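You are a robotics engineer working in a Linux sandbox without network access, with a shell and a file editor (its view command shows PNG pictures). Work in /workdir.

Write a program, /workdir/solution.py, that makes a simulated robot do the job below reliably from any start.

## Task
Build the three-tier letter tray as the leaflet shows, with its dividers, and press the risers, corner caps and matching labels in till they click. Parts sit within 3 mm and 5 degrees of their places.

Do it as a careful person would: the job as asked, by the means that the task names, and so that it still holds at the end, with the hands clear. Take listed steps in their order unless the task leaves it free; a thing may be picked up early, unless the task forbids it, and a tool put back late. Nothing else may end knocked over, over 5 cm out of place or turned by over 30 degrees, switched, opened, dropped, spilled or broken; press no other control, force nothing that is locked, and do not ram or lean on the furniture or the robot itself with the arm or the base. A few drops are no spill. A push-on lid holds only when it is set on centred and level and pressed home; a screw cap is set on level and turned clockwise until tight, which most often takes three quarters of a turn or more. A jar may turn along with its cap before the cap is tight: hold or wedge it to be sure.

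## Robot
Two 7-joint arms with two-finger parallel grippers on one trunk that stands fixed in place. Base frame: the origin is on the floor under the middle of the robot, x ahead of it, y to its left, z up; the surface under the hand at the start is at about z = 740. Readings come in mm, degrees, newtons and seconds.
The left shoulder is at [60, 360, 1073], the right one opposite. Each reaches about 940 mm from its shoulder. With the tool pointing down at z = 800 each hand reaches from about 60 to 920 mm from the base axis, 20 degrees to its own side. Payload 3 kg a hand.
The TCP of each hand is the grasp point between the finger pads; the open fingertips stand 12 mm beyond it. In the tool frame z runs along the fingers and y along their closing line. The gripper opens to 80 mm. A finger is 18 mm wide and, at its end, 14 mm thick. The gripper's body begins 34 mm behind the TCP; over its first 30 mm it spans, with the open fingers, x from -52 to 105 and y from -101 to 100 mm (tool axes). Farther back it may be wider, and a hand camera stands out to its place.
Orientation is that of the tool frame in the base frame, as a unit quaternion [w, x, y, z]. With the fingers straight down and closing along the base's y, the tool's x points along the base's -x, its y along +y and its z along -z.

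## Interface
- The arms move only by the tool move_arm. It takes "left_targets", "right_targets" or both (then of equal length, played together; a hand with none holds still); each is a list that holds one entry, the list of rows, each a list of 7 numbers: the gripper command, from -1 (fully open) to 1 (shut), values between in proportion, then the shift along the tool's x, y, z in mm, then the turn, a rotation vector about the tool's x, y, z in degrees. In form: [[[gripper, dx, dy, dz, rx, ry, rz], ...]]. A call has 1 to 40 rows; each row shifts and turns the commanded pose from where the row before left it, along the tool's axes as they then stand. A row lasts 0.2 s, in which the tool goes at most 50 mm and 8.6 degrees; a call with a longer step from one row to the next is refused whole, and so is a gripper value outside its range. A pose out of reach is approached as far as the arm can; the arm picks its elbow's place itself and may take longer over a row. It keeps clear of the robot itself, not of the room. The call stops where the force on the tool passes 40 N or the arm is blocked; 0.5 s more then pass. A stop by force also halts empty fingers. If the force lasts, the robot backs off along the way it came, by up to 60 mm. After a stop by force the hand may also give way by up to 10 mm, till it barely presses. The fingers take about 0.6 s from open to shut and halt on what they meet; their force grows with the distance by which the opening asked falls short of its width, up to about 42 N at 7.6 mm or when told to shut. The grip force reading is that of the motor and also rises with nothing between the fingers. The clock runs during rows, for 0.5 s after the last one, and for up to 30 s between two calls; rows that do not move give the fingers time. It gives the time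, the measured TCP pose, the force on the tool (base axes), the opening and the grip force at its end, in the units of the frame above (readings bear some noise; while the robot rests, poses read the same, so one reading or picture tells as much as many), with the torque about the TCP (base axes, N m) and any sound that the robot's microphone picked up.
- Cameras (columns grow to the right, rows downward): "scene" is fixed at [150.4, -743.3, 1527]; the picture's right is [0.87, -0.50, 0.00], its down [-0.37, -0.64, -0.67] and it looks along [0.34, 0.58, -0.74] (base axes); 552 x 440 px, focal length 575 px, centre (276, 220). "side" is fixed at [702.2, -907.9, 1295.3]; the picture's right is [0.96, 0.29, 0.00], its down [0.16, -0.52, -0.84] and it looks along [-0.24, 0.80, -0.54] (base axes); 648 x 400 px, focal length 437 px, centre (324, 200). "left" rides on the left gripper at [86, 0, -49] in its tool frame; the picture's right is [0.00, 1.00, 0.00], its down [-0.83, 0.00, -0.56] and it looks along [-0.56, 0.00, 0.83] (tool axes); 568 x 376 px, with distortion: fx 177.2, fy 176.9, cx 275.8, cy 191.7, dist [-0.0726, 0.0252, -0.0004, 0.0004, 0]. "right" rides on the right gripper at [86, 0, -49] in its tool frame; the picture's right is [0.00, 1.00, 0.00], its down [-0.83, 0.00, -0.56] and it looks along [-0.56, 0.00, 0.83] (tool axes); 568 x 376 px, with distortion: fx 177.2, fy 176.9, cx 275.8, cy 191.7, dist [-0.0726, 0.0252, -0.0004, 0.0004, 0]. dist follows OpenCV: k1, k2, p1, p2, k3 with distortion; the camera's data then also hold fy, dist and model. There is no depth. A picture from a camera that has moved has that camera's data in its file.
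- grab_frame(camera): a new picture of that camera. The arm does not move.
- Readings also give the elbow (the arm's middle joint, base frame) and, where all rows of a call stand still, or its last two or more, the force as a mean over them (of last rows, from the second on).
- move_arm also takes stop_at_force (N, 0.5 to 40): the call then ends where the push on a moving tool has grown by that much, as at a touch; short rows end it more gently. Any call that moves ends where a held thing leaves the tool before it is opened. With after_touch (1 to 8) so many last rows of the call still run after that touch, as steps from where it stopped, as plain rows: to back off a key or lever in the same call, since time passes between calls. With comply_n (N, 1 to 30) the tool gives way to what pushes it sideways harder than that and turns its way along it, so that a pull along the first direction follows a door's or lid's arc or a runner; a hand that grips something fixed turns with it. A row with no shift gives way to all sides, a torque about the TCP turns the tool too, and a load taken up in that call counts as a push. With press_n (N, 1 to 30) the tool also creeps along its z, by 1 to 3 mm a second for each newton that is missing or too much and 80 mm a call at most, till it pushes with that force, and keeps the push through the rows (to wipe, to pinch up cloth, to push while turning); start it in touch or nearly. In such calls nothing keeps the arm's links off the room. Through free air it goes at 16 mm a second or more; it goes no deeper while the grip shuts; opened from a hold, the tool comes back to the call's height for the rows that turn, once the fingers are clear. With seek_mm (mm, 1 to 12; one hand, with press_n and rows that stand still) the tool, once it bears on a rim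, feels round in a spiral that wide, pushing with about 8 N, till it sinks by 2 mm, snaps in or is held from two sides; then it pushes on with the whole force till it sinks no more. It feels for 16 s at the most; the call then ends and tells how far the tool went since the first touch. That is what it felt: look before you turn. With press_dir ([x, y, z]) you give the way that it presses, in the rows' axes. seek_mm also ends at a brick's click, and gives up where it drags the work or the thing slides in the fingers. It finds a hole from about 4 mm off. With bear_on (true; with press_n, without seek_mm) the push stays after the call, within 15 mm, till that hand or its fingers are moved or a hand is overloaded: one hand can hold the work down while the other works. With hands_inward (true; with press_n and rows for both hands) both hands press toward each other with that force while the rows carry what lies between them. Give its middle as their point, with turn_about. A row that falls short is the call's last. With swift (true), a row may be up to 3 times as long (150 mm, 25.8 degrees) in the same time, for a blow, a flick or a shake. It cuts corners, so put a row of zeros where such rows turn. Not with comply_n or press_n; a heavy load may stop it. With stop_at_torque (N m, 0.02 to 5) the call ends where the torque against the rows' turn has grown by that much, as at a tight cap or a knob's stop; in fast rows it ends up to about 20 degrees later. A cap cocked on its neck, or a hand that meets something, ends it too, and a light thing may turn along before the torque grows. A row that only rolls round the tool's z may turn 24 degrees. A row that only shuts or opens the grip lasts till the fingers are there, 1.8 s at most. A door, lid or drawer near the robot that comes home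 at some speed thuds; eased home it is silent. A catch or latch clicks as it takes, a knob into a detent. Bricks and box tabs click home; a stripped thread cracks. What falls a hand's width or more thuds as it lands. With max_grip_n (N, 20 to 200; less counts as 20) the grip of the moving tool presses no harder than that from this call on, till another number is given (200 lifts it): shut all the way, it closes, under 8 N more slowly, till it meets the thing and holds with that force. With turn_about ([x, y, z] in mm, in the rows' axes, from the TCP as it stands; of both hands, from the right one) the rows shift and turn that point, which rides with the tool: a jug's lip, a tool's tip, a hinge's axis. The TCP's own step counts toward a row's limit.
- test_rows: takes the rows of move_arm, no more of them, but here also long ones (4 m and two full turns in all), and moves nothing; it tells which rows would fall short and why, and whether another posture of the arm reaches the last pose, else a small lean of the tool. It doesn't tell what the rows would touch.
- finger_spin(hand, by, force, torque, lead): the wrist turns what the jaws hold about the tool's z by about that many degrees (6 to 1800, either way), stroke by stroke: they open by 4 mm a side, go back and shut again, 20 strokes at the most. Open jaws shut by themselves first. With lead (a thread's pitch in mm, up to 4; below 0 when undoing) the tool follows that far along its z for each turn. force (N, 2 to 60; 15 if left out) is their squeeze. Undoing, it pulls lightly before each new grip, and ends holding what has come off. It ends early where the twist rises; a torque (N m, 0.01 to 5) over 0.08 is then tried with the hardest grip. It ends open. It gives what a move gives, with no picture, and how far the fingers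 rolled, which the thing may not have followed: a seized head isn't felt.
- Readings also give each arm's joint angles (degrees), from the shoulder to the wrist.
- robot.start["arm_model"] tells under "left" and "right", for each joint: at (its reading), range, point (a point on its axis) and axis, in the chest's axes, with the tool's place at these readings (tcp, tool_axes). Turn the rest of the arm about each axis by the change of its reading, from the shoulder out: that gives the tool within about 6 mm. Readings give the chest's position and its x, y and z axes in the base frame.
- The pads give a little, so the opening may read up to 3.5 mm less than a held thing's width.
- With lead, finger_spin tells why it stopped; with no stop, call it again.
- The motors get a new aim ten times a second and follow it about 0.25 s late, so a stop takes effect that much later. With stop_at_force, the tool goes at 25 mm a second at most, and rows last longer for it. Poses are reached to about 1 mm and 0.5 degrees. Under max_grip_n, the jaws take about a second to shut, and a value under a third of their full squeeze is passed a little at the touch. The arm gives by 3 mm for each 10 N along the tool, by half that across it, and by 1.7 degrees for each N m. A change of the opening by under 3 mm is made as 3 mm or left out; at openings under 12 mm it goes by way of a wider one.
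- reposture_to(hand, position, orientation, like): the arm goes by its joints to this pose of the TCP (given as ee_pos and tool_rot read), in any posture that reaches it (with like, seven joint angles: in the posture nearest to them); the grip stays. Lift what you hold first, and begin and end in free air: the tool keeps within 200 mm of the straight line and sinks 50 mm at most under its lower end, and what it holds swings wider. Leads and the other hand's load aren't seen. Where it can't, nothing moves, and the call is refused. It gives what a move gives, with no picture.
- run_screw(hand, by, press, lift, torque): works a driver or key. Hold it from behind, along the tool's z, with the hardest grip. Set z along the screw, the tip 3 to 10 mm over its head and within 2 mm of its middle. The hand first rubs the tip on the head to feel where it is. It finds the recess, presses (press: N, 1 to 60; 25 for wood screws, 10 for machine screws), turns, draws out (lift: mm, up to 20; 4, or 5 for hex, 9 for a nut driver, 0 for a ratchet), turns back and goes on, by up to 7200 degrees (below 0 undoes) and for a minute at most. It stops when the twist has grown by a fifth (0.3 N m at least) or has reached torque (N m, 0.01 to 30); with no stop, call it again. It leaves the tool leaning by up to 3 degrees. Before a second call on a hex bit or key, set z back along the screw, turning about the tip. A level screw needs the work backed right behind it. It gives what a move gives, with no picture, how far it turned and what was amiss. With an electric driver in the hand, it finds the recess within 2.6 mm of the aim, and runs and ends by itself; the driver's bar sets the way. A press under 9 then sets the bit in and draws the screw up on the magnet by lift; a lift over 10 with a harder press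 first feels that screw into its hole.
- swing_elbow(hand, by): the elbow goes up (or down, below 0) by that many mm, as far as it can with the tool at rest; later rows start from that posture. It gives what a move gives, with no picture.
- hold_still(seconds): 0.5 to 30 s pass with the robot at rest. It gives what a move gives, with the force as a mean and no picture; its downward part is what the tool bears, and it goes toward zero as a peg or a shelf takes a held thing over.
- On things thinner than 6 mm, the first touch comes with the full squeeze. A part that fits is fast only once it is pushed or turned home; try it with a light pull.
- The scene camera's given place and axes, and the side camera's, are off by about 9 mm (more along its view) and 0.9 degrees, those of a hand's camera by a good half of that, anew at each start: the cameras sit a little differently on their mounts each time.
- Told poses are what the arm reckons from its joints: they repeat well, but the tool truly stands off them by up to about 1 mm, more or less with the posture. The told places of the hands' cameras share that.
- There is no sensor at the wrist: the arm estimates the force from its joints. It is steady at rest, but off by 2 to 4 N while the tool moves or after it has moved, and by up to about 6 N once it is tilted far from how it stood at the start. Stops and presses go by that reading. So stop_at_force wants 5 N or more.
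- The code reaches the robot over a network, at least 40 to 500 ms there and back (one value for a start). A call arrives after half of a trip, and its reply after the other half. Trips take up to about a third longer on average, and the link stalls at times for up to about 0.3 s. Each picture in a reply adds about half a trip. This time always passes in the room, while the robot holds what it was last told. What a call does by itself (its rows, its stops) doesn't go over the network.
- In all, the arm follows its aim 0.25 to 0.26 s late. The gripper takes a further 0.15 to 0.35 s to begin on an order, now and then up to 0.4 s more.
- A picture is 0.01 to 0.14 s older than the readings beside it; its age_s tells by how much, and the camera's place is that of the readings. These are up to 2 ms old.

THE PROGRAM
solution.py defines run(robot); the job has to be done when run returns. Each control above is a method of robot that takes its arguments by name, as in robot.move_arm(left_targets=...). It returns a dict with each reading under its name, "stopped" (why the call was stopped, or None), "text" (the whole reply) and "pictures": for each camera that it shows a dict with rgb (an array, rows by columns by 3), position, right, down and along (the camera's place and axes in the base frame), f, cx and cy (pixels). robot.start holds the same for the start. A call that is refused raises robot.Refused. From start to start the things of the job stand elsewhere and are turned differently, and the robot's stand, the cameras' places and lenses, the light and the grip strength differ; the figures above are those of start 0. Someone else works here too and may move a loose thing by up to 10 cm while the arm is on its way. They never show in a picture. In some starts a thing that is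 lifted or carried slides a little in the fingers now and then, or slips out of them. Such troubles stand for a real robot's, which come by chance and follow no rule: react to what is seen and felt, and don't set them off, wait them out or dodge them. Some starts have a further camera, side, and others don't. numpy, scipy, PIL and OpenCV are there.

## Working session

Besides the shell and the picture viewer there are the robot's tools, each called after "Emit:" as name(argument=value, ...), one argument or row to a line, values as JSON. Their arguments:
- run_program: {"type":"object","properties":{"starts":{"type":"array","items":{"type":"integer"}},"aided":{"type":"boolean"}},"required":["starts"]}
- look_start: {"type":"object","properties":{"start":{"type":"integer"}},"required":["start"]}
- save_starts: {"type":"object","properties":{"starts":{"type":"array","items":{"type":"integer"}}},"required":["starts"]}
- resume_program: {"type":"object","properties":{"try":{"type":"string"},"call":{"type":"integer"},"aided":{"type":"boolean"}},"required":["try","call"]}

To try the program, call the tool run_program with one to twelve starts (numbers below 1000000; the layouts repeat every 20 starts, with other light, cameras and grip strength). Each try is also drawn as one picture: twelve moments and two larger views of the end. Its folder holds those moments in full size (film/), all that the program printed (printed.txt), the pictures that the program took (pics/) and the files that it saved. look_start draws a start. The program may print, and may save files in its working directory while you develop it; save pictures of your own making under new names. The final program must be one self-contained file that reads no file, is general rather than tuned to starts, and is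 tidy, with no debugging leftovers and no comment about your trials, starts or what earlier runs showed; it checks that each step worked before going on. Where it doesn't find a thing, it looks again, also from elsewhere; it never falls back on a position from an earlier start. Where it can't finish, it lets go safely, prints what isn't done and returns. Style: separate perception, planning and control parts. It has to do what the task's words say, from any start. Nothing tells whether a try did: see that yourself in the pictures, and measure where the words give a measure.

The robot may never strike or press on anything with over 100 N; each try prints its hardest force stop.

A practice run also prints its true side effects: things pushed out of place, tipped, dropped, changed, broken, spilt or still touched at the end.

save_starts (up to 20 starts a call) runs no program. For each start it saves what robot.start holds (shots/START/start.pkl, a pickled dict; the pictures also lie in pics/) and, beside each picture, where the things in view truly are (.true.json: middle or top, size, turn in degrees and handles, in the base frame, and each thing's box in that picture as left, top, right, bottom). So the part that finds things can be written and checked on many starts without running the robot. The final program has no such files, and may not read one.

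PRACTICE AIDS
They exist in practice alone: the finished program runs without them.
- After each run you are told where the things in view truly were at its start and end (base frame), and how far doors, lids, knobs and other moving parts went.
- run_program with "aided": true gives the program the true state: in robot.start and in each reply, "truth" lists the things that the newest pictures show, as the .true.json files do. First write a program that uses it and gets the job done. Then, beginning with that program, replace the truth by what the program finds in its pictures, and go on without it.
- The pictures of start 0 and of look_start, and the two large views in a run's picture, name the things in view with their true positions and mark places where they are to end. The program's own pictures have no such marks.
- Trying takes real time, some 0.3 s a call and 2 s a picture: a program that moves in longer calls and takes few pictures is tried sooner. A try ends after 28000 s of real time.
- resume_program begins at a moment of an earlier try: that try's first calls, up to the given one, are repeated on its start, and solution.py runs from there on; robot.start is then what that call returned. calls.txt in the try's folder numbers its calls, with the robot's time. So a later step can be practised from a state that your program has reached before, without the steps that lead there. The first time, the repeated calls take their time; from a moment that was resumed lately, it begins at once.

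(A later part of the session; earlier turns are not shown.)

```bash
cd /workdir && wc -l src/*.py && grep -n "def " src/60_job.py
```

```text
    35 src/00_head.py
   420 src/10_geometry.py
   365 src/20_vision.py
   567 src/30_scene.py
   479 src/40_planning.py
   165 src/50_control.py
   189 src/55_lookout.py
   368 src/60_job.py
  2588 total
16:    def __init__(self, robot):
26:    def tries(self, side, tool):
29:    def choose(self, part, plans):
31:        def tries(plan):
38:    def close_on(self, arm, part, hold):
49:    def steady(self, arm, cap):
61:    def reach_for(self, part, plan):
77:    def pick(self, part, plan):
85:    def hand_over(self, giver, part, plan):
113:    def let_go(self, arm):
117:    def set_down(self, arm, part, goal):
130:    def look_at_seat(self, arm, part, tray, seat, height):
153:    def insert(self, arm, part, tray, seat):
161:        def tool_at(height):
188:    def press_ends(self, arm, divider):
201:    def push_home(self, arm, part, seat, force):
203:        def height():
238:    def shift(self, part, urgent):
246:    def slide_stack(self, shifts):
267:    def drag(self, part):
279:    def dislodge(self, part, urgent):
291:    def slide_stack_back(self):
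299:    def make_room(self):
307:    def fetch(self, seat):
318:    def clear_hands(self):
336:    def do(self, step):
351:    def build(self):
360:def run(robot):
```

```bash
cd /workdir && awk '/def refit_held/,/^    def [a-z_]+\(/{print NR": "$0}' src/30_scene.py | head -5; grep -n "def refit_held" src/30_scene.py; sed -n "$(grep -n 'def refit_held' src/30_scene.py | cut -d: -f1),+62p" src/30_scene.py
```

```text
313: def refit_held(scene, part, view):
314:     """Whether a part shows in the fingers, and where. The pads leave it free to slide down and to turn between them."""
315:     others, edge_on = scene.apart_from(part), part.shape in (LABEL, DIVIDER) and abs(part.local[1, 1]) > 0.9
316:     aside, sag = (0.2, 3.0) if part.shape in TRAYS else (0.3 if edge_on else FIXED, FIXED)
317:     guess = lined_up_by_ends(part, view) if edge_on and part.shape is DIVIDER else part.pose
313:def refit_held(scene, part, view):
def refit_held(scene, part, view):
    """Whether a part shows in the fingers, and where. The pads leave it free to slide down and to turn between them."""
    others, edge_on = scene.apart_from(part), part.shape in (LABEL, DIVIDER) and abs(part.local[1, 1]) > 0.9
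    aside, sag = (0.2, 3.0) if part.shape in TRAYS else (0.3 if edge_on else FIXED, FIXED)
    guess = lined_up_by_ends(part, view) if edge_on and part.shape is DIVIDER else part.pose
    best, where = fit_in_hand(part, guess, view, others, (
        1, aside, 1 if part.shape is DIVIDER else 2, sag, 0.3 if part.shape in (CAP, LABEL) else 1.5, aside))
    to_beat = 1.15 * best.merit
    plumb = view.tool @ pitched(np.degrees(np.arctan2(-view.tool[2, 0], -view.tool[2, 2])))
    for turn in (0, -6, 6, -12, 12, -20, 20, -30, 30, -42, 42, -55, 55):
        if best.score > (0.5 if edge_on else 0.8 if abs(turn) < 30 else 0.55):
            break
        slid = shifted(view.tool, 18 * plumb[:3, 2]) @ PINCH @ pitched(turn) @ inv(PINCH) @ part.local
        edges = visible_edges(view, [(part.shape, slid)], ())
        edges = edges.only(slice(None, None, 1 + len(edges.point) // 80))
        for shift in best_shifts([(view, edges, plumb)], (3, 0, 22), 1.0, 2 if turn else 4):
            guess = shifted(slid, plumb[:3, :3] @ shift)
            if between_pads(part.shape, inv(view.tool) @ guess):
                fit, found = fit_in_hand(part, guess, view, others, (1, aside, 1, sag, 2 if turn else 0.5, aside))
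                merit = fit.merit * (0.9 - abs(turn) / 250 if turn else 1)
                if merit > to_beat:
                    best, where, to_beat = fit, found, merit
    if best.score > 0.4:
        part.pose = at_likely_distance(part, where, view)
    return best.score > 0.4


def seems_upside_down(scene, riser, view):
    """Whether a held riser shows better with its long pin where the short one was thought to be."""
    scores = [fit_in_hand(riser, way, view, scene.apart_from(riser), np.ones(6))[0].score
              for way in (riser.pose, end_for_end(RISER, riser.pose))]
    return scores[1] > scores[0]


class BrownPatch:
    """The part of a picture round a cap, split into what is brown and what is not."""

    ZOOM, HALF = 3, 36
    HULLS = [np.vstack([Edges.ring((0, 0, z), r - 0.2, step=r / 4).point for z, r in profile])
             for profile in (CAP.profile[1:4], CAP.profile[4:-1])]

    def __init__(self, view, near, others):
        self.view, self.corner = view, view.project(near) - self.HALF
        steps = np.arange(2 * self.HALF * self.ZOOM) / self.ZOOM
        pixels = self.corner + np.stack(np.meshgrid(steps, steps), -1)
        colours = cv2.GaussianBlur(view.sample(pixels), (0, 0), 1.5)
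        coarse = pixels[1::self.ZOOM, 1::self.ZOOM]
        at_cap, beyond = (view.on_level(coarse.reshape(-1, 2), z) for z in (near[2], near[2] - 8))
        open_to_view = (view.sees(at_cap, [(s, p, 0.5) for s, p in others]) & (norm(at_cap - near) < 24)
                        & view.sees(beyond, [(s, p, 1.5) for s, p in others if s not in (RACK, RISER, LEAFLET)]))
        self.valid = np.kron(open_to_view.reshape(coarse.shape[:2]), np.ones((self.ZOOM, self.ZOOM), bool))
        warm = warmth(colours)
        plain, brown = np.percentile(warm[self.valid], (35, 95)) if self.valid.any() else (0, 0)
        self.brown = self.valid & (warm > plain + max(0.25, 0.6 * (brown - plain)))

    def overlap(self, where):
        """How many cells are both brown and covered by a cap at this pose, and how many are either."""
        drawn = np.zeros(self.brown.shape, np.uint8)
        for hull in self.HULLS:
            pixels = (self.view.project(apply(where, hull)) - self.corner) * self.ZOOM
            cv2.fillConvexPoly(drawn, cv2.convexHull(np.rint(16 * pixels).astype(np.int32)), 1, shift=4)
        drawn = (drawn > 0) & self.valid
        return np.count_nonzero(drawn & self.brown), np.count_nonzero(drawn | self.brown)
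```

```bash
cd /workdir && cat src/60_job.py
```

```text
# ============================================================================= job

ATTEMPTS, MOST_BUMPS = 12, 4
# How far each part goes down from first touching its seat, and how hard it is pressed till it clicks.
SINKS = {RISER: RISER_PIN, CAP: CAP_PIN, LABEL: POCKET_TOP - POCKET_FLOOR, DIVIDER: TRAY_HEIGHT - SLOT_FLOOR,
         TRAY: RISER_TOP - RISER_BODY, RIBBED_TRAY: RISER_TOP - RISER_BODY}
PRESSES = {RISER: (21, 25, 29), CAP: (12, 18, 24), LABEL: (18, 23, 28)}
# Where to try next, along the tool's x and y, when a part lands beside its hole.
PECKS = [(0, 0), (0, 0), (0.7, 0), (-0.7, 0), (0, 0.6), (0, -0.6), (1.4, 0), (-1.4, 0),
         (0.7, 0.8), (-0.7, -0.8), (0.7, -0.8), (-0.7, 0.8), (2.3, 0), (-2.3, 0)]


class Job:
    def __init__(self, robot):
        self.scene = Scene()
        self.body = Body(robot, self.scene)
        self.lookout = Lookout(self.body)
        self.steps = list(STEPS)
        self.visits = []            # (side, tool) wherever a hand has set out to take or leave something for this step
        self.stack_home = None      # where the stack stood before it was slid aside

    # ------------------------------------------------------------ taking and letting go

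    def tries(self, side, tool):
        return sum(side == other and norm(difference(tool, there)) < 10 for other, there in self.visits)

    def choose(self, part, plans):
        """The first of the plans that the arms can follow; those that have failed before come last."""
        def tries(plan):
            return self.tries(plan.side, part.pose @ plan.hold.tool)

        for arm in self.body.arms.values():
            self.body.stand_aside(arm)
        return next((plan for plan in fresh_first(itertools.islice(plans, 15), tries) if self.body.can_do(part, plan)), None)

    def close_on(self, arm, part, hold):
        """Shut the jaws on a part, which they centre and square between them."""
        arm.grip(0)
        if abs(arm.opening - hold.width) > hold.slack:
            arm.grip(hold.opening)
            part.sure = False
            raise Trouble(f"the fingers missed the {part.name}")
        off = untwist(inv(arm.tool) @ part.pose @ hold.tool)
        part.attach(arm, twist(off * (1, 0, 1, 0, 1, 0)) @ inv(hold.tool))
        arm.hold, arm.level = hold, hold.tool if hold.from_top else arm.tool

    def steady(self, arm, cap):
        """Stop a cap that spins on the spot by pinching it for a moment."""
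        head = apply(cap.pose, (0, 0, 5))
        pinch = tool_pose((*head[:2], self.scene.floor_under(head) + 3 + FINGER_TIP), heading(arm.tool))
        if np.isfinite(Obstacles(self.scene.apart_from(cap)).cost(arm.side, pinch, 34)):
            arm.asked_opening, cap.sure = 34, False
            arm.move(raised(pinch, 25))
            arm.settle_at(pinch, 1.0)
            for opening in (0, 22, 34):
                arm.grip(opening)
            arm.move(raised(pinch, 25), step=8.0)

    def reach_for(self, part, plan):
        """Bring the open fingers round a part as planned; give that arm."""
        arm, planned = self.body.arms[plan.side], part.pose @ plan.hold.tool
        arm.asked_opening = plan.hold.opening
        self.visits.append((arm.side, planned))
        self.body.travel(arm, short_of(planned, 60 if part.shape in TRAYS else 25))
        if not self.lookout.confirm(arm, part):
            raise Trouble(f"the {part.name} is not where it was")
        moved = difference(part.pose @ plan.hold.tool, planned)
        if part.shape is CAP and norm(moved[3:]) > 15:
            self.steady(arm, part)
        if norm(moved[:3]) > 10 or norm(moved[3:]) > 15:
            raise Trouble(f"the {part.name} has moved")
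        arm.settle_at(part.pose @ plan.hold.tool, 0.5)
        return arm

    def pick(self, part, plan):
        arm = self.reach_for(part, plan)
        if part.shape in (LABEL, DIVIDER) and not plan.hold.from_top and arm.touch(4):
            arm.ease_off(0.2)
        self.close_on(arm, part, plan.hold)
        arm.move(raised(arm.tool, 12), step=4.0)
        return arm

    def hand_over(self, giver, part, plan):
        """Turn a part up and pass it to the other hand; give that arm."""
        taker = self.body.arms[OPPOSITE[giver.side]]
        self.body.travel(giver, plan.goal @ inv(part.local))
        view = giver.look()
        if not refit_held(self.scene, part, view):
            raise Trouble(f"the {part.name} is awry in the fingers")
        if part.shape is RISER and seems_upside_down(self.scene, part, view):
            part.pose = end_for_end(RISER, part.pose)
            raise Trouble("the riser is the wrong way up")
        taker.asked_opening = plan.second.opening
        grasp = part.pose @ plan.second.tool
        self.body.travel(taker, backed_off(grasp, 150))
        taker.move(backed_off(grasp, 20), step=20.0)
        view = taker.look()
        fit, where = fit_in_hand(part, part.pose, view, [(fingers(round(giver.opening)), giver.tool)], (1, 1, 1, 1, 1, 1))
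        if fit.score > 0.5:
            part.pose = at_likely_distance(part, where, view)
        grasp = part.pose @ plan.second.tool
        taker.move(backed_off(grasp, 2), step=4.0, stop_at_force=10)
        for distance in (1, 0):
            taker.move(backed_off(grasp, distance))
        self.close_on(taker, part, plan.second)
        giver.grip(plan.hold.opening)
        giver.move(backed_off(giver.tool, 30), step=5.0)
        self.body.stand_aside(giver)
        return taker

    def let_go(self, arm):
        arm.grip(arm.hold.opening)
        arm.move(short_of(arm.tool, 30), step=8.0)

    def set_down(self, arm, part, goal):
        self.visits.append((arm.side, goal @ inv(part.local)))
        self.body.travel(arm, raised(goal @ inv(part.local), 15))
        if arm.touch(25):
            arm.ease_off()
        part.attach(None)
        part.sure, part.handled = False, True
        self.let_go(arm)
        if part.shape in SMALL:
            self.lookout.inspect(part)

    # ------------------------------------------------------------ seating

    def look_at_seat(self, arm, part, tray, seat, height):
        """Hold a part over its seat and see where both are."""
        for _ in range(3):
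            tool = raised(tray.pose @ seat, height) @ inv(part.local)
            if part.shape in TRAYS:                 # aside, or it would hide the risers
                tool = tool @ pose((0, 55 * np.sign(part.local[1, 3]), 0))
            elif part.shape is DIVIDER:             # aside, or its end would merge with the wall
                tool = shifted(tool, 16 * pose(yaw=heading(tool))[:3, 0])
            elif part.shape is LABEL:               # aside, or its edges would merge with the pocket's
                tool = shifted(tool, -10 * tray.pose[:3, 1])
            self.body.travel(arm, tool)
            view, before = arm.look(), part.local
            by_ends = part.shape is LABEL and arm.hold.width > LABEL_SIZE[2]      # then it tips without showing how far
            if not refit_held(self.scene, part, view) or by_ends and mismatch(LABEL, before, part.local) > 1.3:
                raise Trouble(f"the {part.name} is awry in the fingers")
            if refit(self.scene, tray, [view], reach=5):
                if turn_if_reversed(self.scene, tray, [view]):
                    raise Trouble(f"the {tray.name} stands the other way round")
                return
            self.lookout.relocate(tray)
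            self.body.free(arm.side)
        raise Trouble(f"the {tray.name} does not show under the {part.name}")

    def insert(self, arm, part, tray, seat):
        """Bring the held part into a seat of a tray and press it home."""
        held = arm.hold._replace(tool=inv(part.local))
        _, where = best_seating(self.body.obstacles(arm), arm.side, part.shape, held, tray.pose @ seat)
        if where is None:
            raise Trouble(f"there is no way to seat the {part.name}")
        seat, sink = inv(tray.pose) @ where, SINKS[part.shape]

        def tool_at(height):
            return raised(tray.pose @ seat, height) @ inv(part.local)

        for count, peck in enumerate(PECKS):
            self.look_at_seat(arm, part, tray, seat, sink + (15 if count else 32))
            arm.move(tool_at(sink + 14))
            aside = pose(yaw=heading(arm.tool))[:3, :2] @ peck * (3 if part.shape in TRAYS else 1)
            arm.settle_at(shifted(tool_at(sink + 1), aside), 0.25)
            if self.push_home(arm, part, tray.pose @ seat, 12 if count < 6 else 17):
                break
            arm.move(raised(arm.tool, (tool_at(sink + 12) - arm.tool)[2, 3]), step=5.0)
        else:
            raise Trouble(f"the {part.name} does not find its seat")
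        part.attach(tray, seat)
        part.fitted = True
        self.let_go(arm)
        view = arm.look()
        refit(self.scene, tray, [view])
        if part.shape in TRAYS:
            part.fitted = sits_level(self.scene, part, view)
        elif part.shape is DIVIDER:
            part.fitted = stands_at(self.scene, DIVIDER, part.pose, [view], 0.33) and self.press_ends(arm, part)
        if not part.fitted:
            part.attach(None)
            part.sure = False
            raise Trouble(f"the {part.name} does not sit in its place")

    def press_ends(self, arm, divider):
        """Press both ends of a divider down with the fingertips; give whether both are then at their height."""
        arm.grip(0)
        errors = []
        for along in (-55, 55):
            on_top = tool_pose(apply(divider.pose, (along, 0, DIVIDER_SIZE[2] + FINGER_TIP)), heading(arm.tool))
            arm.move(at_height(arm.tool, on_top[2, 3] + 24), raised(on_top, 24), step=20.0)
            if arm.touch(30):
                arm.press(10)
            errors.append((arm.tool - on_top)[2, 3])
        arm.move(raised(arm.tool, 30))
        return max(np.abs(errors)) < 3.5

    def push_home(self, arm, part, seat, force):
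        """Lower a part that is just over its seat; give whether it went home. Only a part that has sunk is pressed hard."""
        def height():
            return (part.pose - seat)[2, 3]

        arm.clicked, sink = False, SINKS[part.shape]
        if not arm.touch(sink + 7):
            raise Trouble(f"the {part.name} met nothing where its seat should be")
        if part.shape is DIVIDER and height() > 12:       # one end is caught, and a push would only tip it
            return False
        if part.shape not in PRESSES:
            for _ in range(4):
                before = height()
                arm.press(8)
                if height() < 3 or height() > before - 1.5:
                    break
            return height() < 6
        if height() > 3 and not arm.clicked:
            arm.press(force)
        for force in PRESSES[part.shape]:
            if -2.5 < height() < 3.5 and not arm.clicked:
                arm.press(force)
        if height() < 2 and not arm.clicked and part.shape is not LABEL:
            if refit_held(self.scene, part, arm.look()) and height() < 2:
                if part.shape is RISER:             # only its long pin goes in so easily
                    part.pose = end_for_end(RISER, part.pose)
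                raise Trouble(f"the {part.name} goes down without a click")
            return False
        error = height() - (sink - 1.0)
        if height() > 3.5 and abs(error) > 0.7 and not arm.clicked:
            # It rests on the rim, which tells how far from the camera it really is.
            sight = part.pose[:3, 3] - (arm.tool @ arm.mount)[:3, 3]
            part.pose = shifted(part.pose, -np.clip(error, -4, 4) * sight / min(sight[2], -50))
        return arm.clicked

    # ------------------------------------------------------------ the steps

    def shift(self, part, urgent):
        """Move a part to where there is more room; give whether it could be taken at all."""
        plan = self.choose(part, shifting_plans(self.scene, part, self.steps, urgent))
        if plan:
            self.set_down(self.pick(part, plan), part, plan.goal)
            self.lookout.catch_up(self.steps)
        return plan is not None

    def slide_stack(self, shifts):
        """Slide the stack by its top tray, by the first of these shifts that can be made; give whether one could."""
        base, top = self.scene.stack()[0], self.scene.stack()[-1]
        for shift in shifts:
            way = sliding_way(self.scene, shift)
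            plan = way and self.choose(top, sliding_plans(self.scene, shift))
            if plan:
                break
        else:
            return False
        arm = self.reach_for(top, plan)
        arm.grip(0)
        arm.hold, start, top.sure = plan.hold, arm.tool, False
        try:
            arm.move(*(shifted(start, stop) for stop in way), step=4.0, stop_at_force=15)
        finally:
            base.pose = shifted(base.pose, (arm.tool - start)[:3, 3] * (1, 1, 0))
            self.let_go(arm)
        top.sure = refit(self.scene, top, [arm.look()])
        return True

    def drag(self, part):
        """Draw a stray that cannot be pinched out of its corner."""
        plan = self.choose(part, dragging_plans(self.scene, part))
        if plan:
            shift = (plan.goal - part.pose)[:3, 3]
            arm, part.sure = self.reach_for(part, plan), False
            arm.touch(10)
            arm.press(5, shift)
            arm.move(raised(arm.tool, 30), step=8.0)
            part.pose = shifted(part.pose, shift)
            self.lookout.catch_up(self.steps)

    def dislodge(self, part, urgent):
        """Move a part to where there is more room. If it is hemmed in, the stack is slid aside or the part drawn out."""
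        if self.shift(part, urgent) or not urgent:
            return
        self.stack_home = self.scene["teal tray"].middle if self.stack_home is None else self.stack_home
        slid = self.slide_stack(freeing_shifts(self.scene, part)[:4])
        if slid and part.parent is None:
            self.lookout.catch_up(self.steps)
            self.shift(part, urgent)
        elif part.parent is None:
            self.drag(part)

    def slide_stack_back(self):
        """Bring the stack back to where it stood, once no stray is left there."""
        home = self.stack_home
        if home is not None and all(norm((part.middle - home)[:2]) > 200 for part in self.scene.strays()):
            shift, self.stack_home = home - self.scene["teal tray"].middle, None
            if norm(shift) > 15:
                self.slide_stack([share * shift for share in (1, 0.8, 0.5)])

    def make_room(self):
        """Move the parts that cannot be taken to their seats from where they are, now or when the stack has grown."""
        for part in list(self.scene.things):
            wanted = not part.fitted and any(step.name == part.name for step in self.steps)
            if wanted and part.shape in SMALL and (part.shape is not RISER or part.parent is None):
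                if not any(seating_plans(*foreseen(self.scene, part, self.steps))):
                    self.dislodge(part, urgent=part.parent is None)

    def fetch(self, seat):
        """Take up a part for the next step; give the arm that holds it ready, and the part."""
        parts = taking_order(self.scene, self.steps)
        for part in parts:
            plan = self.choose(part, seating_plans(self.scene, part, seat))
            if plan:
                arm = self.pick(part, plan)
                return (self.hand_over(arm, part, plan) if plan.second else arm), part
        self.dislodge(parts[0], urgent=True)
        raise Trouble(f"no {parts[0].name} could be taken from where it was")

    def clear_hands(self):
        """Bring both hands out of the way, and set down what they still hold."""
        self.body.check_loads()
        for arm in self.lookout.free_arms():
            self.body.stand_aside(arm)
        for arm in self.body.arms.values():
            part = self.body.load(arm)
            if part:
                turned, hold = arm.level @ part.local, arm.hold._replace(tool=inv(part.local))
                places = itertools.islice(resting_places(self.scene, part, turned), 80)
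                _, goal = best_setting_down(self.body.obstacles(arm), arm.side, hold,
                                            (place for place in places if not self.tries(arm.side, place @ hold.tool)))
                if goal is None:
                    self.body.stand_aside(arm)
                    goal = resting(part.shape, part.pose, part.middle[:2], self.scene.floor_under(part.middle))
                self.set_down(arm, part, goal)
                self.body.stand_aside(arm)

    def do(self, step):
        tray, self.visits = self.scene[step.tray], []
        for _ in range(ATTEMPTS):
            try:
                self.clear_hands()
                self.lookout.catch_up(self.steps)
                self.make_room()
                arm, part = self.fetch(tray.pose @ step.seat)
                return self.insert(arm, part, tray, step.seat)
            except Trouble as trouble:
                print(f"{step.name}: {trouble}")
                if self.body.bumps > MOST_BUMPS:
                    break
        raise Lost(f"the {step.name} could not be fitted")

    def build(self):
        self.lookout.survey()
        while self.steps:
            self.do(self.steps[0])
            self.steps.pop(0)
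            with contextlib.suppress(Trouble):
                self.slide_stack_back()


def run(robot):
    job = Job(robot)
    try:
        job.build()
    except (Trouble, Lost) as trouble:
        print(f"Not finished, because {trouble}. Left to fit:", ", ".join(step.name for step in job.steps))
    for _ in range(4):
        with contextlib.suppress(Trouble, Lost):
            job.clear_hands()
```

```bash
cd /workdir && cat src/50_control.py; cat t121.py; cat dev/hook.py; cat lg.py
```

```text
# ========================================================================= control

GIVE = 0.3                  # mm that the arm gives for each newton


class Arm:
    """One arm with its gripper and camera. Every move is reckoned from where the tool was last measured."""

    def __init__(self, body, side, start):
        self.body, self.side = body, side
        self.read(start)
        self.asked_opening = self.opening
        self.mount = NOMINAL_MOUNT
        self.hold = None
        self.level = None           # how the tool is turned when what it holds would rest on a table
        self.clicked = False

    @property
    def pose(self):
        """What the hand holds has the arm for its parent."""
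        return self.tool

    def read(self, reply):
        w, x, y, z = reply[self.side + "_tool_rot"]
        self.tool = pose(reply[self.side + "_ee_pos"])
        self.tool[:3, :3] = Rotation.from_quat([x, y, z, w]).as_matrix()
        self.force = np.array(reply[self.side + "_force"])
        self.opening = reply[self.side + "_opening"]

    def _rows(self, poses):
        command = float(np.clip(1 - self.asked_opening / 40, -1, 1))
        return [[command, *map(float, untwist(inv(a) @ b))] for a, b in zip([self.tool] + poses, poses)]

    def _play(self, poses, **options):
        """Send the poses as rows; give whether a force cut them short."""
        rows = self._rows(poses)
        for first in range(0, len(rows), 40):
            reply = self.body.call("move_arm", **{self.side + "_targets": [rows[first:first + 40]]}, **options)
            self.clicked |= any(sound in (reply.get("heard") or "") for sound in ("snap", "click"))
            if "left the tool" in (reply["stopped"] or ""):
                raise Trouble("the part slipped out of the fingers")
            if "out of reach" in reply["text"]:
                raise OutOfReach(f"the {self.side} arm fell short")
            if reply["stopped"]:
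                return True
        return False

    def can_follow(self, stops):
        rows = self._rows(between(self.side, [self.tool, *stops], 200.0, 40.0))
        return "fall short" not in self.body.call("test_rows", **{self.side + "_targets": [rows[:40]]})["text"]

    def move(self, *stops, step=45.0, **options):
        """Go through free air."""
        poses = between(self.side, [self.tool, *stops], step)
        if self._play(poses + poses[-1:], **options):
            self.body.bumps += not options
            raise Trouble(f"the {self.side} hand met something")

    def reposture(self, goal, like):
        x, y, z, w = Rotation.from_matrix(goal[:3, :3]).as_quat()
        self.body.call("reposture_to", hand=self.side, position=goal[:3, 3].tolist(), orientation=[w, x, y, z], like=like)

    def settle_at(self, goal, tolerance):
        """Come to a pose in small steps, each of which makes up for what the last one fell short."""
        self.move(short_of(goal, 4), step=5.0, stop_at_force=10)
        unloaded = self.force
        for distance in (2.5, 1.5, 0.7, 0, 0.7, 0, 0.7, 0):
            self.move(short_of(goal, distance))
            if (self.force - unloaded) @ way_out(goal) > 8:
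                return self.ease_off()
            if distance < 1 and norm(difference(goal, self.tool)[:2]) < tolerance:
                break

    def touch(self, depth):
        """Creep down by at most depth; give whether something stopped the tool."""
        return self._play(between(self.side, [self.tool, raised(self.tool, -depth)], 1.0), stop_at_force=5.0)

    def press(self, force, shift=np.zeros(3)):
        """Push straight down, if asked while moving along by a shift, and ease off again."""
        poses = [shifted(self.tool, share * shift) for share in np.linspace(0, 1, 10)]
        self._play(poses, press_n=force, press_dir=(-self.tool[2, :3]).tolist())
        self.ease_off()

    def ease_off(self, more=0.0):
        self._play([raised(self.tool, 0.9 * GIVE * max(self.force[2], 0) + more)] * 2)

    def grip(self, opening):
        self.asked_opening = opening
        self._play([self.tool])

    def look(self):
        picture = self.body.call("grab_frame", camera=self.side)["pictures"][self.side]
        return View(picture, self.tool[:3, 3], self.opening, self.mount)


class Body:
    """Both arms, moved so that they keep clear of the scene and of each other."""

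    def __init__(self, robot, scene):
        self.robot, self.scene = robot, scene
        self.arms = {side: Arm(self, side, robot.start) for side in SIDES}
        self.bumps = 0              # how often a hand has met something where there should have been free air

    def call(self, control, **arguments):
        try:
            reply = getattr(self.robot, control)(**arguments)
        except self.robot.Refused as refusal:
            raise Trouble(f"{control} was refused: {refusal}") from refusal
        for arm in self.arms.values():
            if arm.side + "_ee_pos" in reply:
                arm.read(reply)
        return reply

    def load(self, arm):
        return next((thing for thing in self.scene.things if thing.parent is arm), None)

    def check_loads(self):
        """Note it if a hand has lost what it held. Till that is found, the hands keep higher than where it was."""
        for arm in self.arms.values():
            part = self.load(arm)
            if part and arm.opening < 0.4 * min(arm.hold.width, 7):
                part.attach(None)
                part.sure = False

    def obstacles(self, arm):
        return Obstacles([(thing.shape, thing.pose) for thing in self.scene.things if thing.root.parent is not arm])

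    def travel(self, arm, goal):
        load = self.load(arm)
        arm.move(*self.obstacles(arm).route(arm.side, arm.tool, goal, max(arm.opening, arm.asked_opening),
                                            load and (load.shape, load.local)))

    def stand_aside(self, arm):
        """Leave the middle of the table. An empty hand goes back to its easiest posture; a load stays over the table."""
        side = SIDES[arm.side]
        if self.load(arm):
            with contextlib.suppress(OutOfReach):
                self.travel(arm, shifted(arm.tool, (480, 400 * side, 1000) - arm.tool[:3, 3]))
            return
        rest = tool_pose((390, 610 * side, 1050), 35 * side)
        if norm(difference(rest, arm.tool)) > 10:
            clear = backed_off(arm.tool, 120 * (norm(lean(arm.tool)) > 30))
            with contextlib.suppress(OutOfReach):
                arm.move(clear, at_height(clear, max(1000, clear[2, 3])), rest)
            arm.reposture(rest, [-35, -20, 0, 143, 0, 57, 0])

    def free(self, side):
        """Get the other arm out of the way of this one."""
        self.stand_aside(self.arms[OPPOSITE[side]])
        return self.arms[side]

    def can_do(self, part, plan):
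        """Whether the arms, standing aside, can follow a plan."""
        def over(tool):
            return at_height(tool, max(tool[2, 3] + 60, 950))

        arm, grasp, goal = self.arms[plan.side], part.pose @ plan.hold.tool, plan.goal @ plan.hold.tool
        if not arm.can_follow([at_height(grasp, arm.tool[2, 3]), grasp, over(grasp), over(goal), goal]):
            return False
        if plan.second is None:
            return True
        taking = plan.goal @ plan.second.tool
        return self.arms[OPPOSITE[plan.side]].can_follow([backed_off(taking, 150), taking])
from dbg import *
import lib,types,multiprocessing as mp,sys
D=load('lab.pkl')
def one(i):
    r=D[i]; v=V(r); sc=scene_of(r['scene']); part=sc[r['name']]
    arm=types.SimpleNamespace(pose=r['tool']); part.attach(arm); p0=part.pose
    edge=abs(part.local[1,1])>0.9
    ok=refit_held(sc,part,v)
    e=r['tool'][:3,:3].T@(part.middle-r['t']['centre']); t=tilt_of(part.pose)
    return r['d'],r['call'],r['name'][:4],edge,ok,e,round(t,1),r['t']['tilt'],round(tilt_of(p0),1)
R=mp.Pool(2).map(one,range(len(D)),8)
pickle.dump(R,open('lab_res.pkl','wb'))
for edge in (True,False):
    S=[x for x in R if x[3]==edge]; print('edge',edge,len(S),'failed',sum(not x[4] for x in S),'rms',np.sqrt(np.mean([x[5]**2 for x in S],0)))
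    for x in S:
        if not x[4] or abs(x[6]-x[7])>3.5 or norm(x[5])>3.5 or (edge and abs(x[7]-x[8])>3): print('  ',*x)


import pickle, time, sys, traceback, os
np.set_printoptions(precision=2, suppress=True, linewidth=200)
JOB, CALLS, CUR = [], [0], {}
def dump_scene(scene):
    return [(t.name, t.pose, scene.things.index(t.parent) if t.parent in scene.things else None, t.row) for t in scene.things]
def say(*a): print(f'[{CALLS[0]}]', *a, file=open('log.txt', 'a'))
def wrap_(owner, name):
    def deco(new):
        old = owner[name] if isinstance(owner, dict) else getattr(owner, name)
        f = lambda *a, **k: new(old, *a, **k)
        if isinstance(owner, dict): owner[name] = f
        else: setattr(owner, name, f)
    return deco
G = globals()
@wrap_(Body, 'call')
def _(old, self, n, **k):
    CALLS[0] += 1; rep = old(self, n, **k)
    if 'left_ft_torque' in rep: CUR['rep'] = rep
    if 'truth' in rep: CUR['truth'] = rep['truth']
    if n == 'grab_frame':
        arm = self.arms[k['camera']]
        by = [f.name for f in traceback.extract_stack() if f.name not in ('<lambda>', '_')][-6:]
        pickle.dump(dict(pic=rep['pictures'][arm.side], open=arm.opening, mount=arm.mount, tool=arm.tool, side=arm.side, call=CALLS[0], scene=dump_scene(self.scene), truth=rep.get('truth'), by=by), open(f'v{CALLS[0]:04d}.pkl', 'wb'))
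    elif n == 'test_rows':
        if 'short' in rep['text']: say('  test', rep['text'][:200])
    else:
        print(CALLS[0], n, *[np.round(np.r_[rep[h + '_ee_pos'], rep[h + '_joint angles']]).astype(int).tolist() for h in SIDES if h + '_ee_pos' in rep], file=open('joints.txt', 'a'))
        extra = [l for l in rep['text'].split('\n') if l and not l.startswith(('stops so', 'left_', 'right_', 'time_s', 'chest', 'left joints', 'right joints', 'truth'))]
        if extra and not (k.get('stop_at_force') == 5.0 and len(extra) == 1 and 'stopped' in extra[0]): say('  #', str(extra)[:260])
    return rep
@wrap_(Job, '__init__')
def _(old, self, robot): JOB[:] = [self]; old(self, robot)
@wrap_(Trouble, '__init__')
def _(old, self, *a): say('TROUBLE', *a); old(self, *a)
@wrap_(Lost, '__init__')
def _(old, self, *a): say('TROUBLE LOST', *a); old(self, *a)
@wrap_(G, 'locate')
def _(old, *a, **k): CUR['fit'] = old(*a, **k); return CUR['fit']
@wrap_(G, 'refit')
def _(old, scene, thing, *a, **k):
    p = thing.pose; r = old(scene, thing, *a, **k); f = CUR['fit']; say('  refit', thing.name, difference(thing.pose, p), f'{f.score:.2f} {f.support:.0f}'); return r
@wrap_(G, 'fit_in_hand')
def _(old, part, *a): r = old(part, *a); CUR.setdefault('hand', []).append(r[0]); say('  inhand', part.name, difference(r[1], part.pose), f'{r[0].score:.2f} {r[0].support:.0f}') if len(a[2]) == 1 else 0; return r
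@wrap_(G, 'refit_held')
def _(old, scene, part, view):
    CUR['hand'] = []; p = part.local; r = old(scene, part, view); f = CUR['hand'][0]; say('  held', part.name, difference(part.local, p), f'{f.score:.2f} {f.support:.0f} {max(f.score for f in CUR["hand"]):.2f}', r); return r
@wrap_(G, 'fit_cap')
def _(old, *a): r = old(*a); say('  cap', round(r[0], 2), r[1][:3, 3], 'tilt', round(tilt_of(r[1])), 'yaw', round(yaw_of(r[1] @ pitched(-tilt_of(r[1]))))); return r
@wrap_(G, 'fit_fallen')
def _(old, scene, part, *a): r = old(scene, part, *a); say('  fallen', part.name, round(r[0], 2), apply(r[1], part.shape.middle), 'z', r[1][:3, 2], 'x', r[1][:3, 0]); return r
@wrap_(G, 'likely_places')
def _(old, scene, part, *a): r = old(scene, part, *a); say('  likely', [apply(w, part.shape.middle).round().tolist() for w in r[:4]]); return r
@wrap_(Job, 'pick')
def _(old, self, part, plan):
    p, g = part.pose, part.pose @ plan.hold.tool
    say('PICK', part.name, p[:3, 3].round(), plan.side, 'hd', round(heading(g)), 'lean', round(norm(lean(g))), 'w', plan.hold.width, 'cost', round(plan.cost, 1), 'HANDOVER' * bool(plan.second), 'cpu', round(time.process_time()))
    return old(self, part, plan)
@wrap_(Job, 'close_on')
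def _(old, self, arm, part, hold):
    e = untwist(inv(part.pose @ hold.tool) @ arm.tool)[:3]
    CUR['e'] = e; return old(self, arm, part, hold)
@wrap_(Arm, 'grip')
def _(old, self, w): old(self, w); say('  closed', self.opening, CUR.get('e')) if w == 0 else 0
@wrap_(Job, 'set_down')
def _(old, self, arm, part, goal): say('SETDOWN', part.name, goal[:3, 3].round()); return old(self, arm, part, goal)
@wrap_(Job, 'insert')
def _(old, self, arm, part, tray, seat):
    CUR.update(part=part, tray=tray, seat=seat)
    try: r = old(self, arm, part, tray, seat); say('DONE', part.name); return r
    finally: CUR.pop('part')
def yawoff(arm): return round((difference(CUR['part'].pose, CUR['tray'].pose @ CUR['seat'])[5] + 90) % 180 - 90, 2) if 'part' in CUR else 0
def off(arm):
    return pose(yaw=heading(arm.tool))[:3, :3].T @ (CUR['part'].pose[:3, 3] - (CUR['tray'].pose @ CUR['seat'])[:3, 3]) if 'part' in CUR else arm.tool[:3, 3]
@wrap_(Arm, 'touch')
def _(old, self, *a): b = off(self); q = CUR['rep'][self.side + '_ft_torque']; y = yawoff(self); r = old(self, *a); say('  touch', b, '->', off(self), 'lean', round(norm(lean(self.tool))), r, 'yaw', y, yawoff(self), 'T', (np.array(CUR['rep'][self.side + '_ft_torque']) - q) @ self.tool[:3, :3]); return r
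@wrap_(Arm, 'press')
def _(old, self, *a): old(self, *a); say('  press', a, self.clicked, off(self))
def save_state(job):
    T = job.scene.things
    st = dict(things=[(t.name, t.local, T.index(t.parent) if t.parent in T else None, t.row, t.fitted, t.sure) for t in T], bare=job.scene.bare, steps=len(job.steps),
              arms={s: (a.mount, 0, a.asked_opening) for s, a in job.body.arms.items()}, call=CALLS[0])
    pickle.dump(st, open(f'state{CALLS[0]:04d}.pkl', 'wb'))
def load_scene(scene, st):
    for n, local, par, row, fitted, sure in st['things']:
        t = scene.add(n, local); t.row, t.fitted, t.sure = row, fitted, sure
    for t, e in zip(scene.things, st['things']): t.parent = None if e[2] is None else scene.things[e[2]]
    scene.bare = st['bare']; return scene
def load_state(job, st):
    load_scene(job.scene, st); job.steps = STEPS[len(STEPS) - st['steps']:]
    for s, a in job.body.arms.items(): a.mount, _, a.asked_opening = st['arms'][s]
    CALLS[0] = st['call']
@wrap_(Lookout, 'catch_up')
def _(old, self, step): save_state(JOB[0]); return old(self, step)
@wrap_(G, 'sits_level')
def _(old, scene, tray, view):
    fit = Fit([(tray.shape, SELF)], tray.pose, [view], (2, 2, 4, 3, 3, 1), COARSE, scene.apart_from(tray)); c = [(*k, 30) for k in CORNERS]
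    say('  level', (apply(fit.pose, c) - apply(tray.pose, c))[:, 2], round(fit.score, 2)); return old(scene, tray, view)
@wrap_(G, 'find_loose_tray')
def _(old, scene, tray, views): r = old(scene, tray, views); say('  loose', tray.name, r, tray.middle, 'tilt', round(tilt_of(tray.pose)), 'yaw', round(yaw_of(tray.pose))); return r
@wrap_(Job, 'slide_stack')
def _(old, self, s): p = self.scene['teal tray'].middle; r = old(self, s); say('TROUBLE SLID', len(s), r, (self.scene['teal tray'].middle - p).round()[:2]); return r

@wrap_(G, 'stands_at')
def _(old, *a): r = old(*a); say('  stands_at', a[2][:3, 3].round(), r) if len(a) > 4 and (a[4] == 0.33 or r and len(a[3]) > 1) else 0; return r

def print(*a, file=None, _p=print): _p(*a, file=file) if file or str(a[0]).startswith('Not fin') else None

@wrap_(Job, 'press_ends')
def _(old, self, arm, divider):
    CUR['div'] = divider; r = old(self, arm, divider); CUR.pop('div'); say('ENDS', r); return r
@wrap_(Arm, 'press')
def _(old, self, *a):
    old(self, *a)
    if 'div' in CUR: say('  endheight', round(self.tool[2, 3] - apply(CUR['div'].pose, (0, 0, DIVIDER_SIZE[2] + FINGER_TIP))[2], 1))
@wrap_(Job, 'drag')
def _(old, self, part): say('TROUBLE DRAG', part.name, part.middle.round()); return old(self, part)
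import sys,re
# compact log: one line per pick; -q leaves out plain successes
quiet='-q' in sys.argv
def out(line):
    if line and not (quiet and '!!' not in line and 'HAND' not in line and 'SETD' not in line and line.count(" t")<(5 if "divider" in line else 3)): print(line[:420])
for d in sys.argv[1:]:
    if d=='-q': continue
    print('==',d); line=''; last=None; n=0
    for l in open(d+'/log.txt'):
        c,r=re.match(r'\[(\d+)\] (.*)',l.rstrip()).groups() if l.startswith('[') else ('',l)
        r=r.strip()
        if r.startswith('PICK'):
            m=re.match(r'PICK (.*?) \[.*?\] (\w)\w+ hd (\S+) lean (\S+) w (\S+) cost (\S+) (\w*) ?cpu',r); out(line); last=None
            line=f'[{c}] {m[1]} {m[2]} l{m[4]} w{float(m[5]):.0f} {m[7][:4]}'
        elif r.startswith('touch'):
            z=re.findall(r'\[(.*?)\]',r); line+=' t%.1f'%float(z[1].split()[2])
        elif r.startswith('press'):
            m=re.match(r'press \((\d+),.*?\) (True|False) \[(.*?)\]',r); line+=' p%s%.1f'%('*' if m[2]=='True' else ':',float(m[3].split()[2]))
        elif r.startswith('TROUBLE'):
            t=re.sub(r'the (\w+ label|riser|cap|divider) |no (\w+ label|riser|cap|divider) ',lambda m:'' if m[1] else 'no ',r[8:]).replace('could be taken from where it was','plan').replace(' ','_')
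            if t!=last and 'purpose' not in t and 'SKIP' not in t: line+=f' !![{c}]'+re.sub('_+','_',t)
            last=t
        elif r.startswith('fallen'): m=re.search(r'(\d\.\d+) \[(.*?)\]',r); line+=' F%s@%s'%(m[1],','.join(str(round(float(x))) for x in m[2].split()))
        elif r.startswith('SETDOWN'): line+=' SETDOWN'
        elif r.startswith('DONE'): line+=' OK'
    out(line)
```

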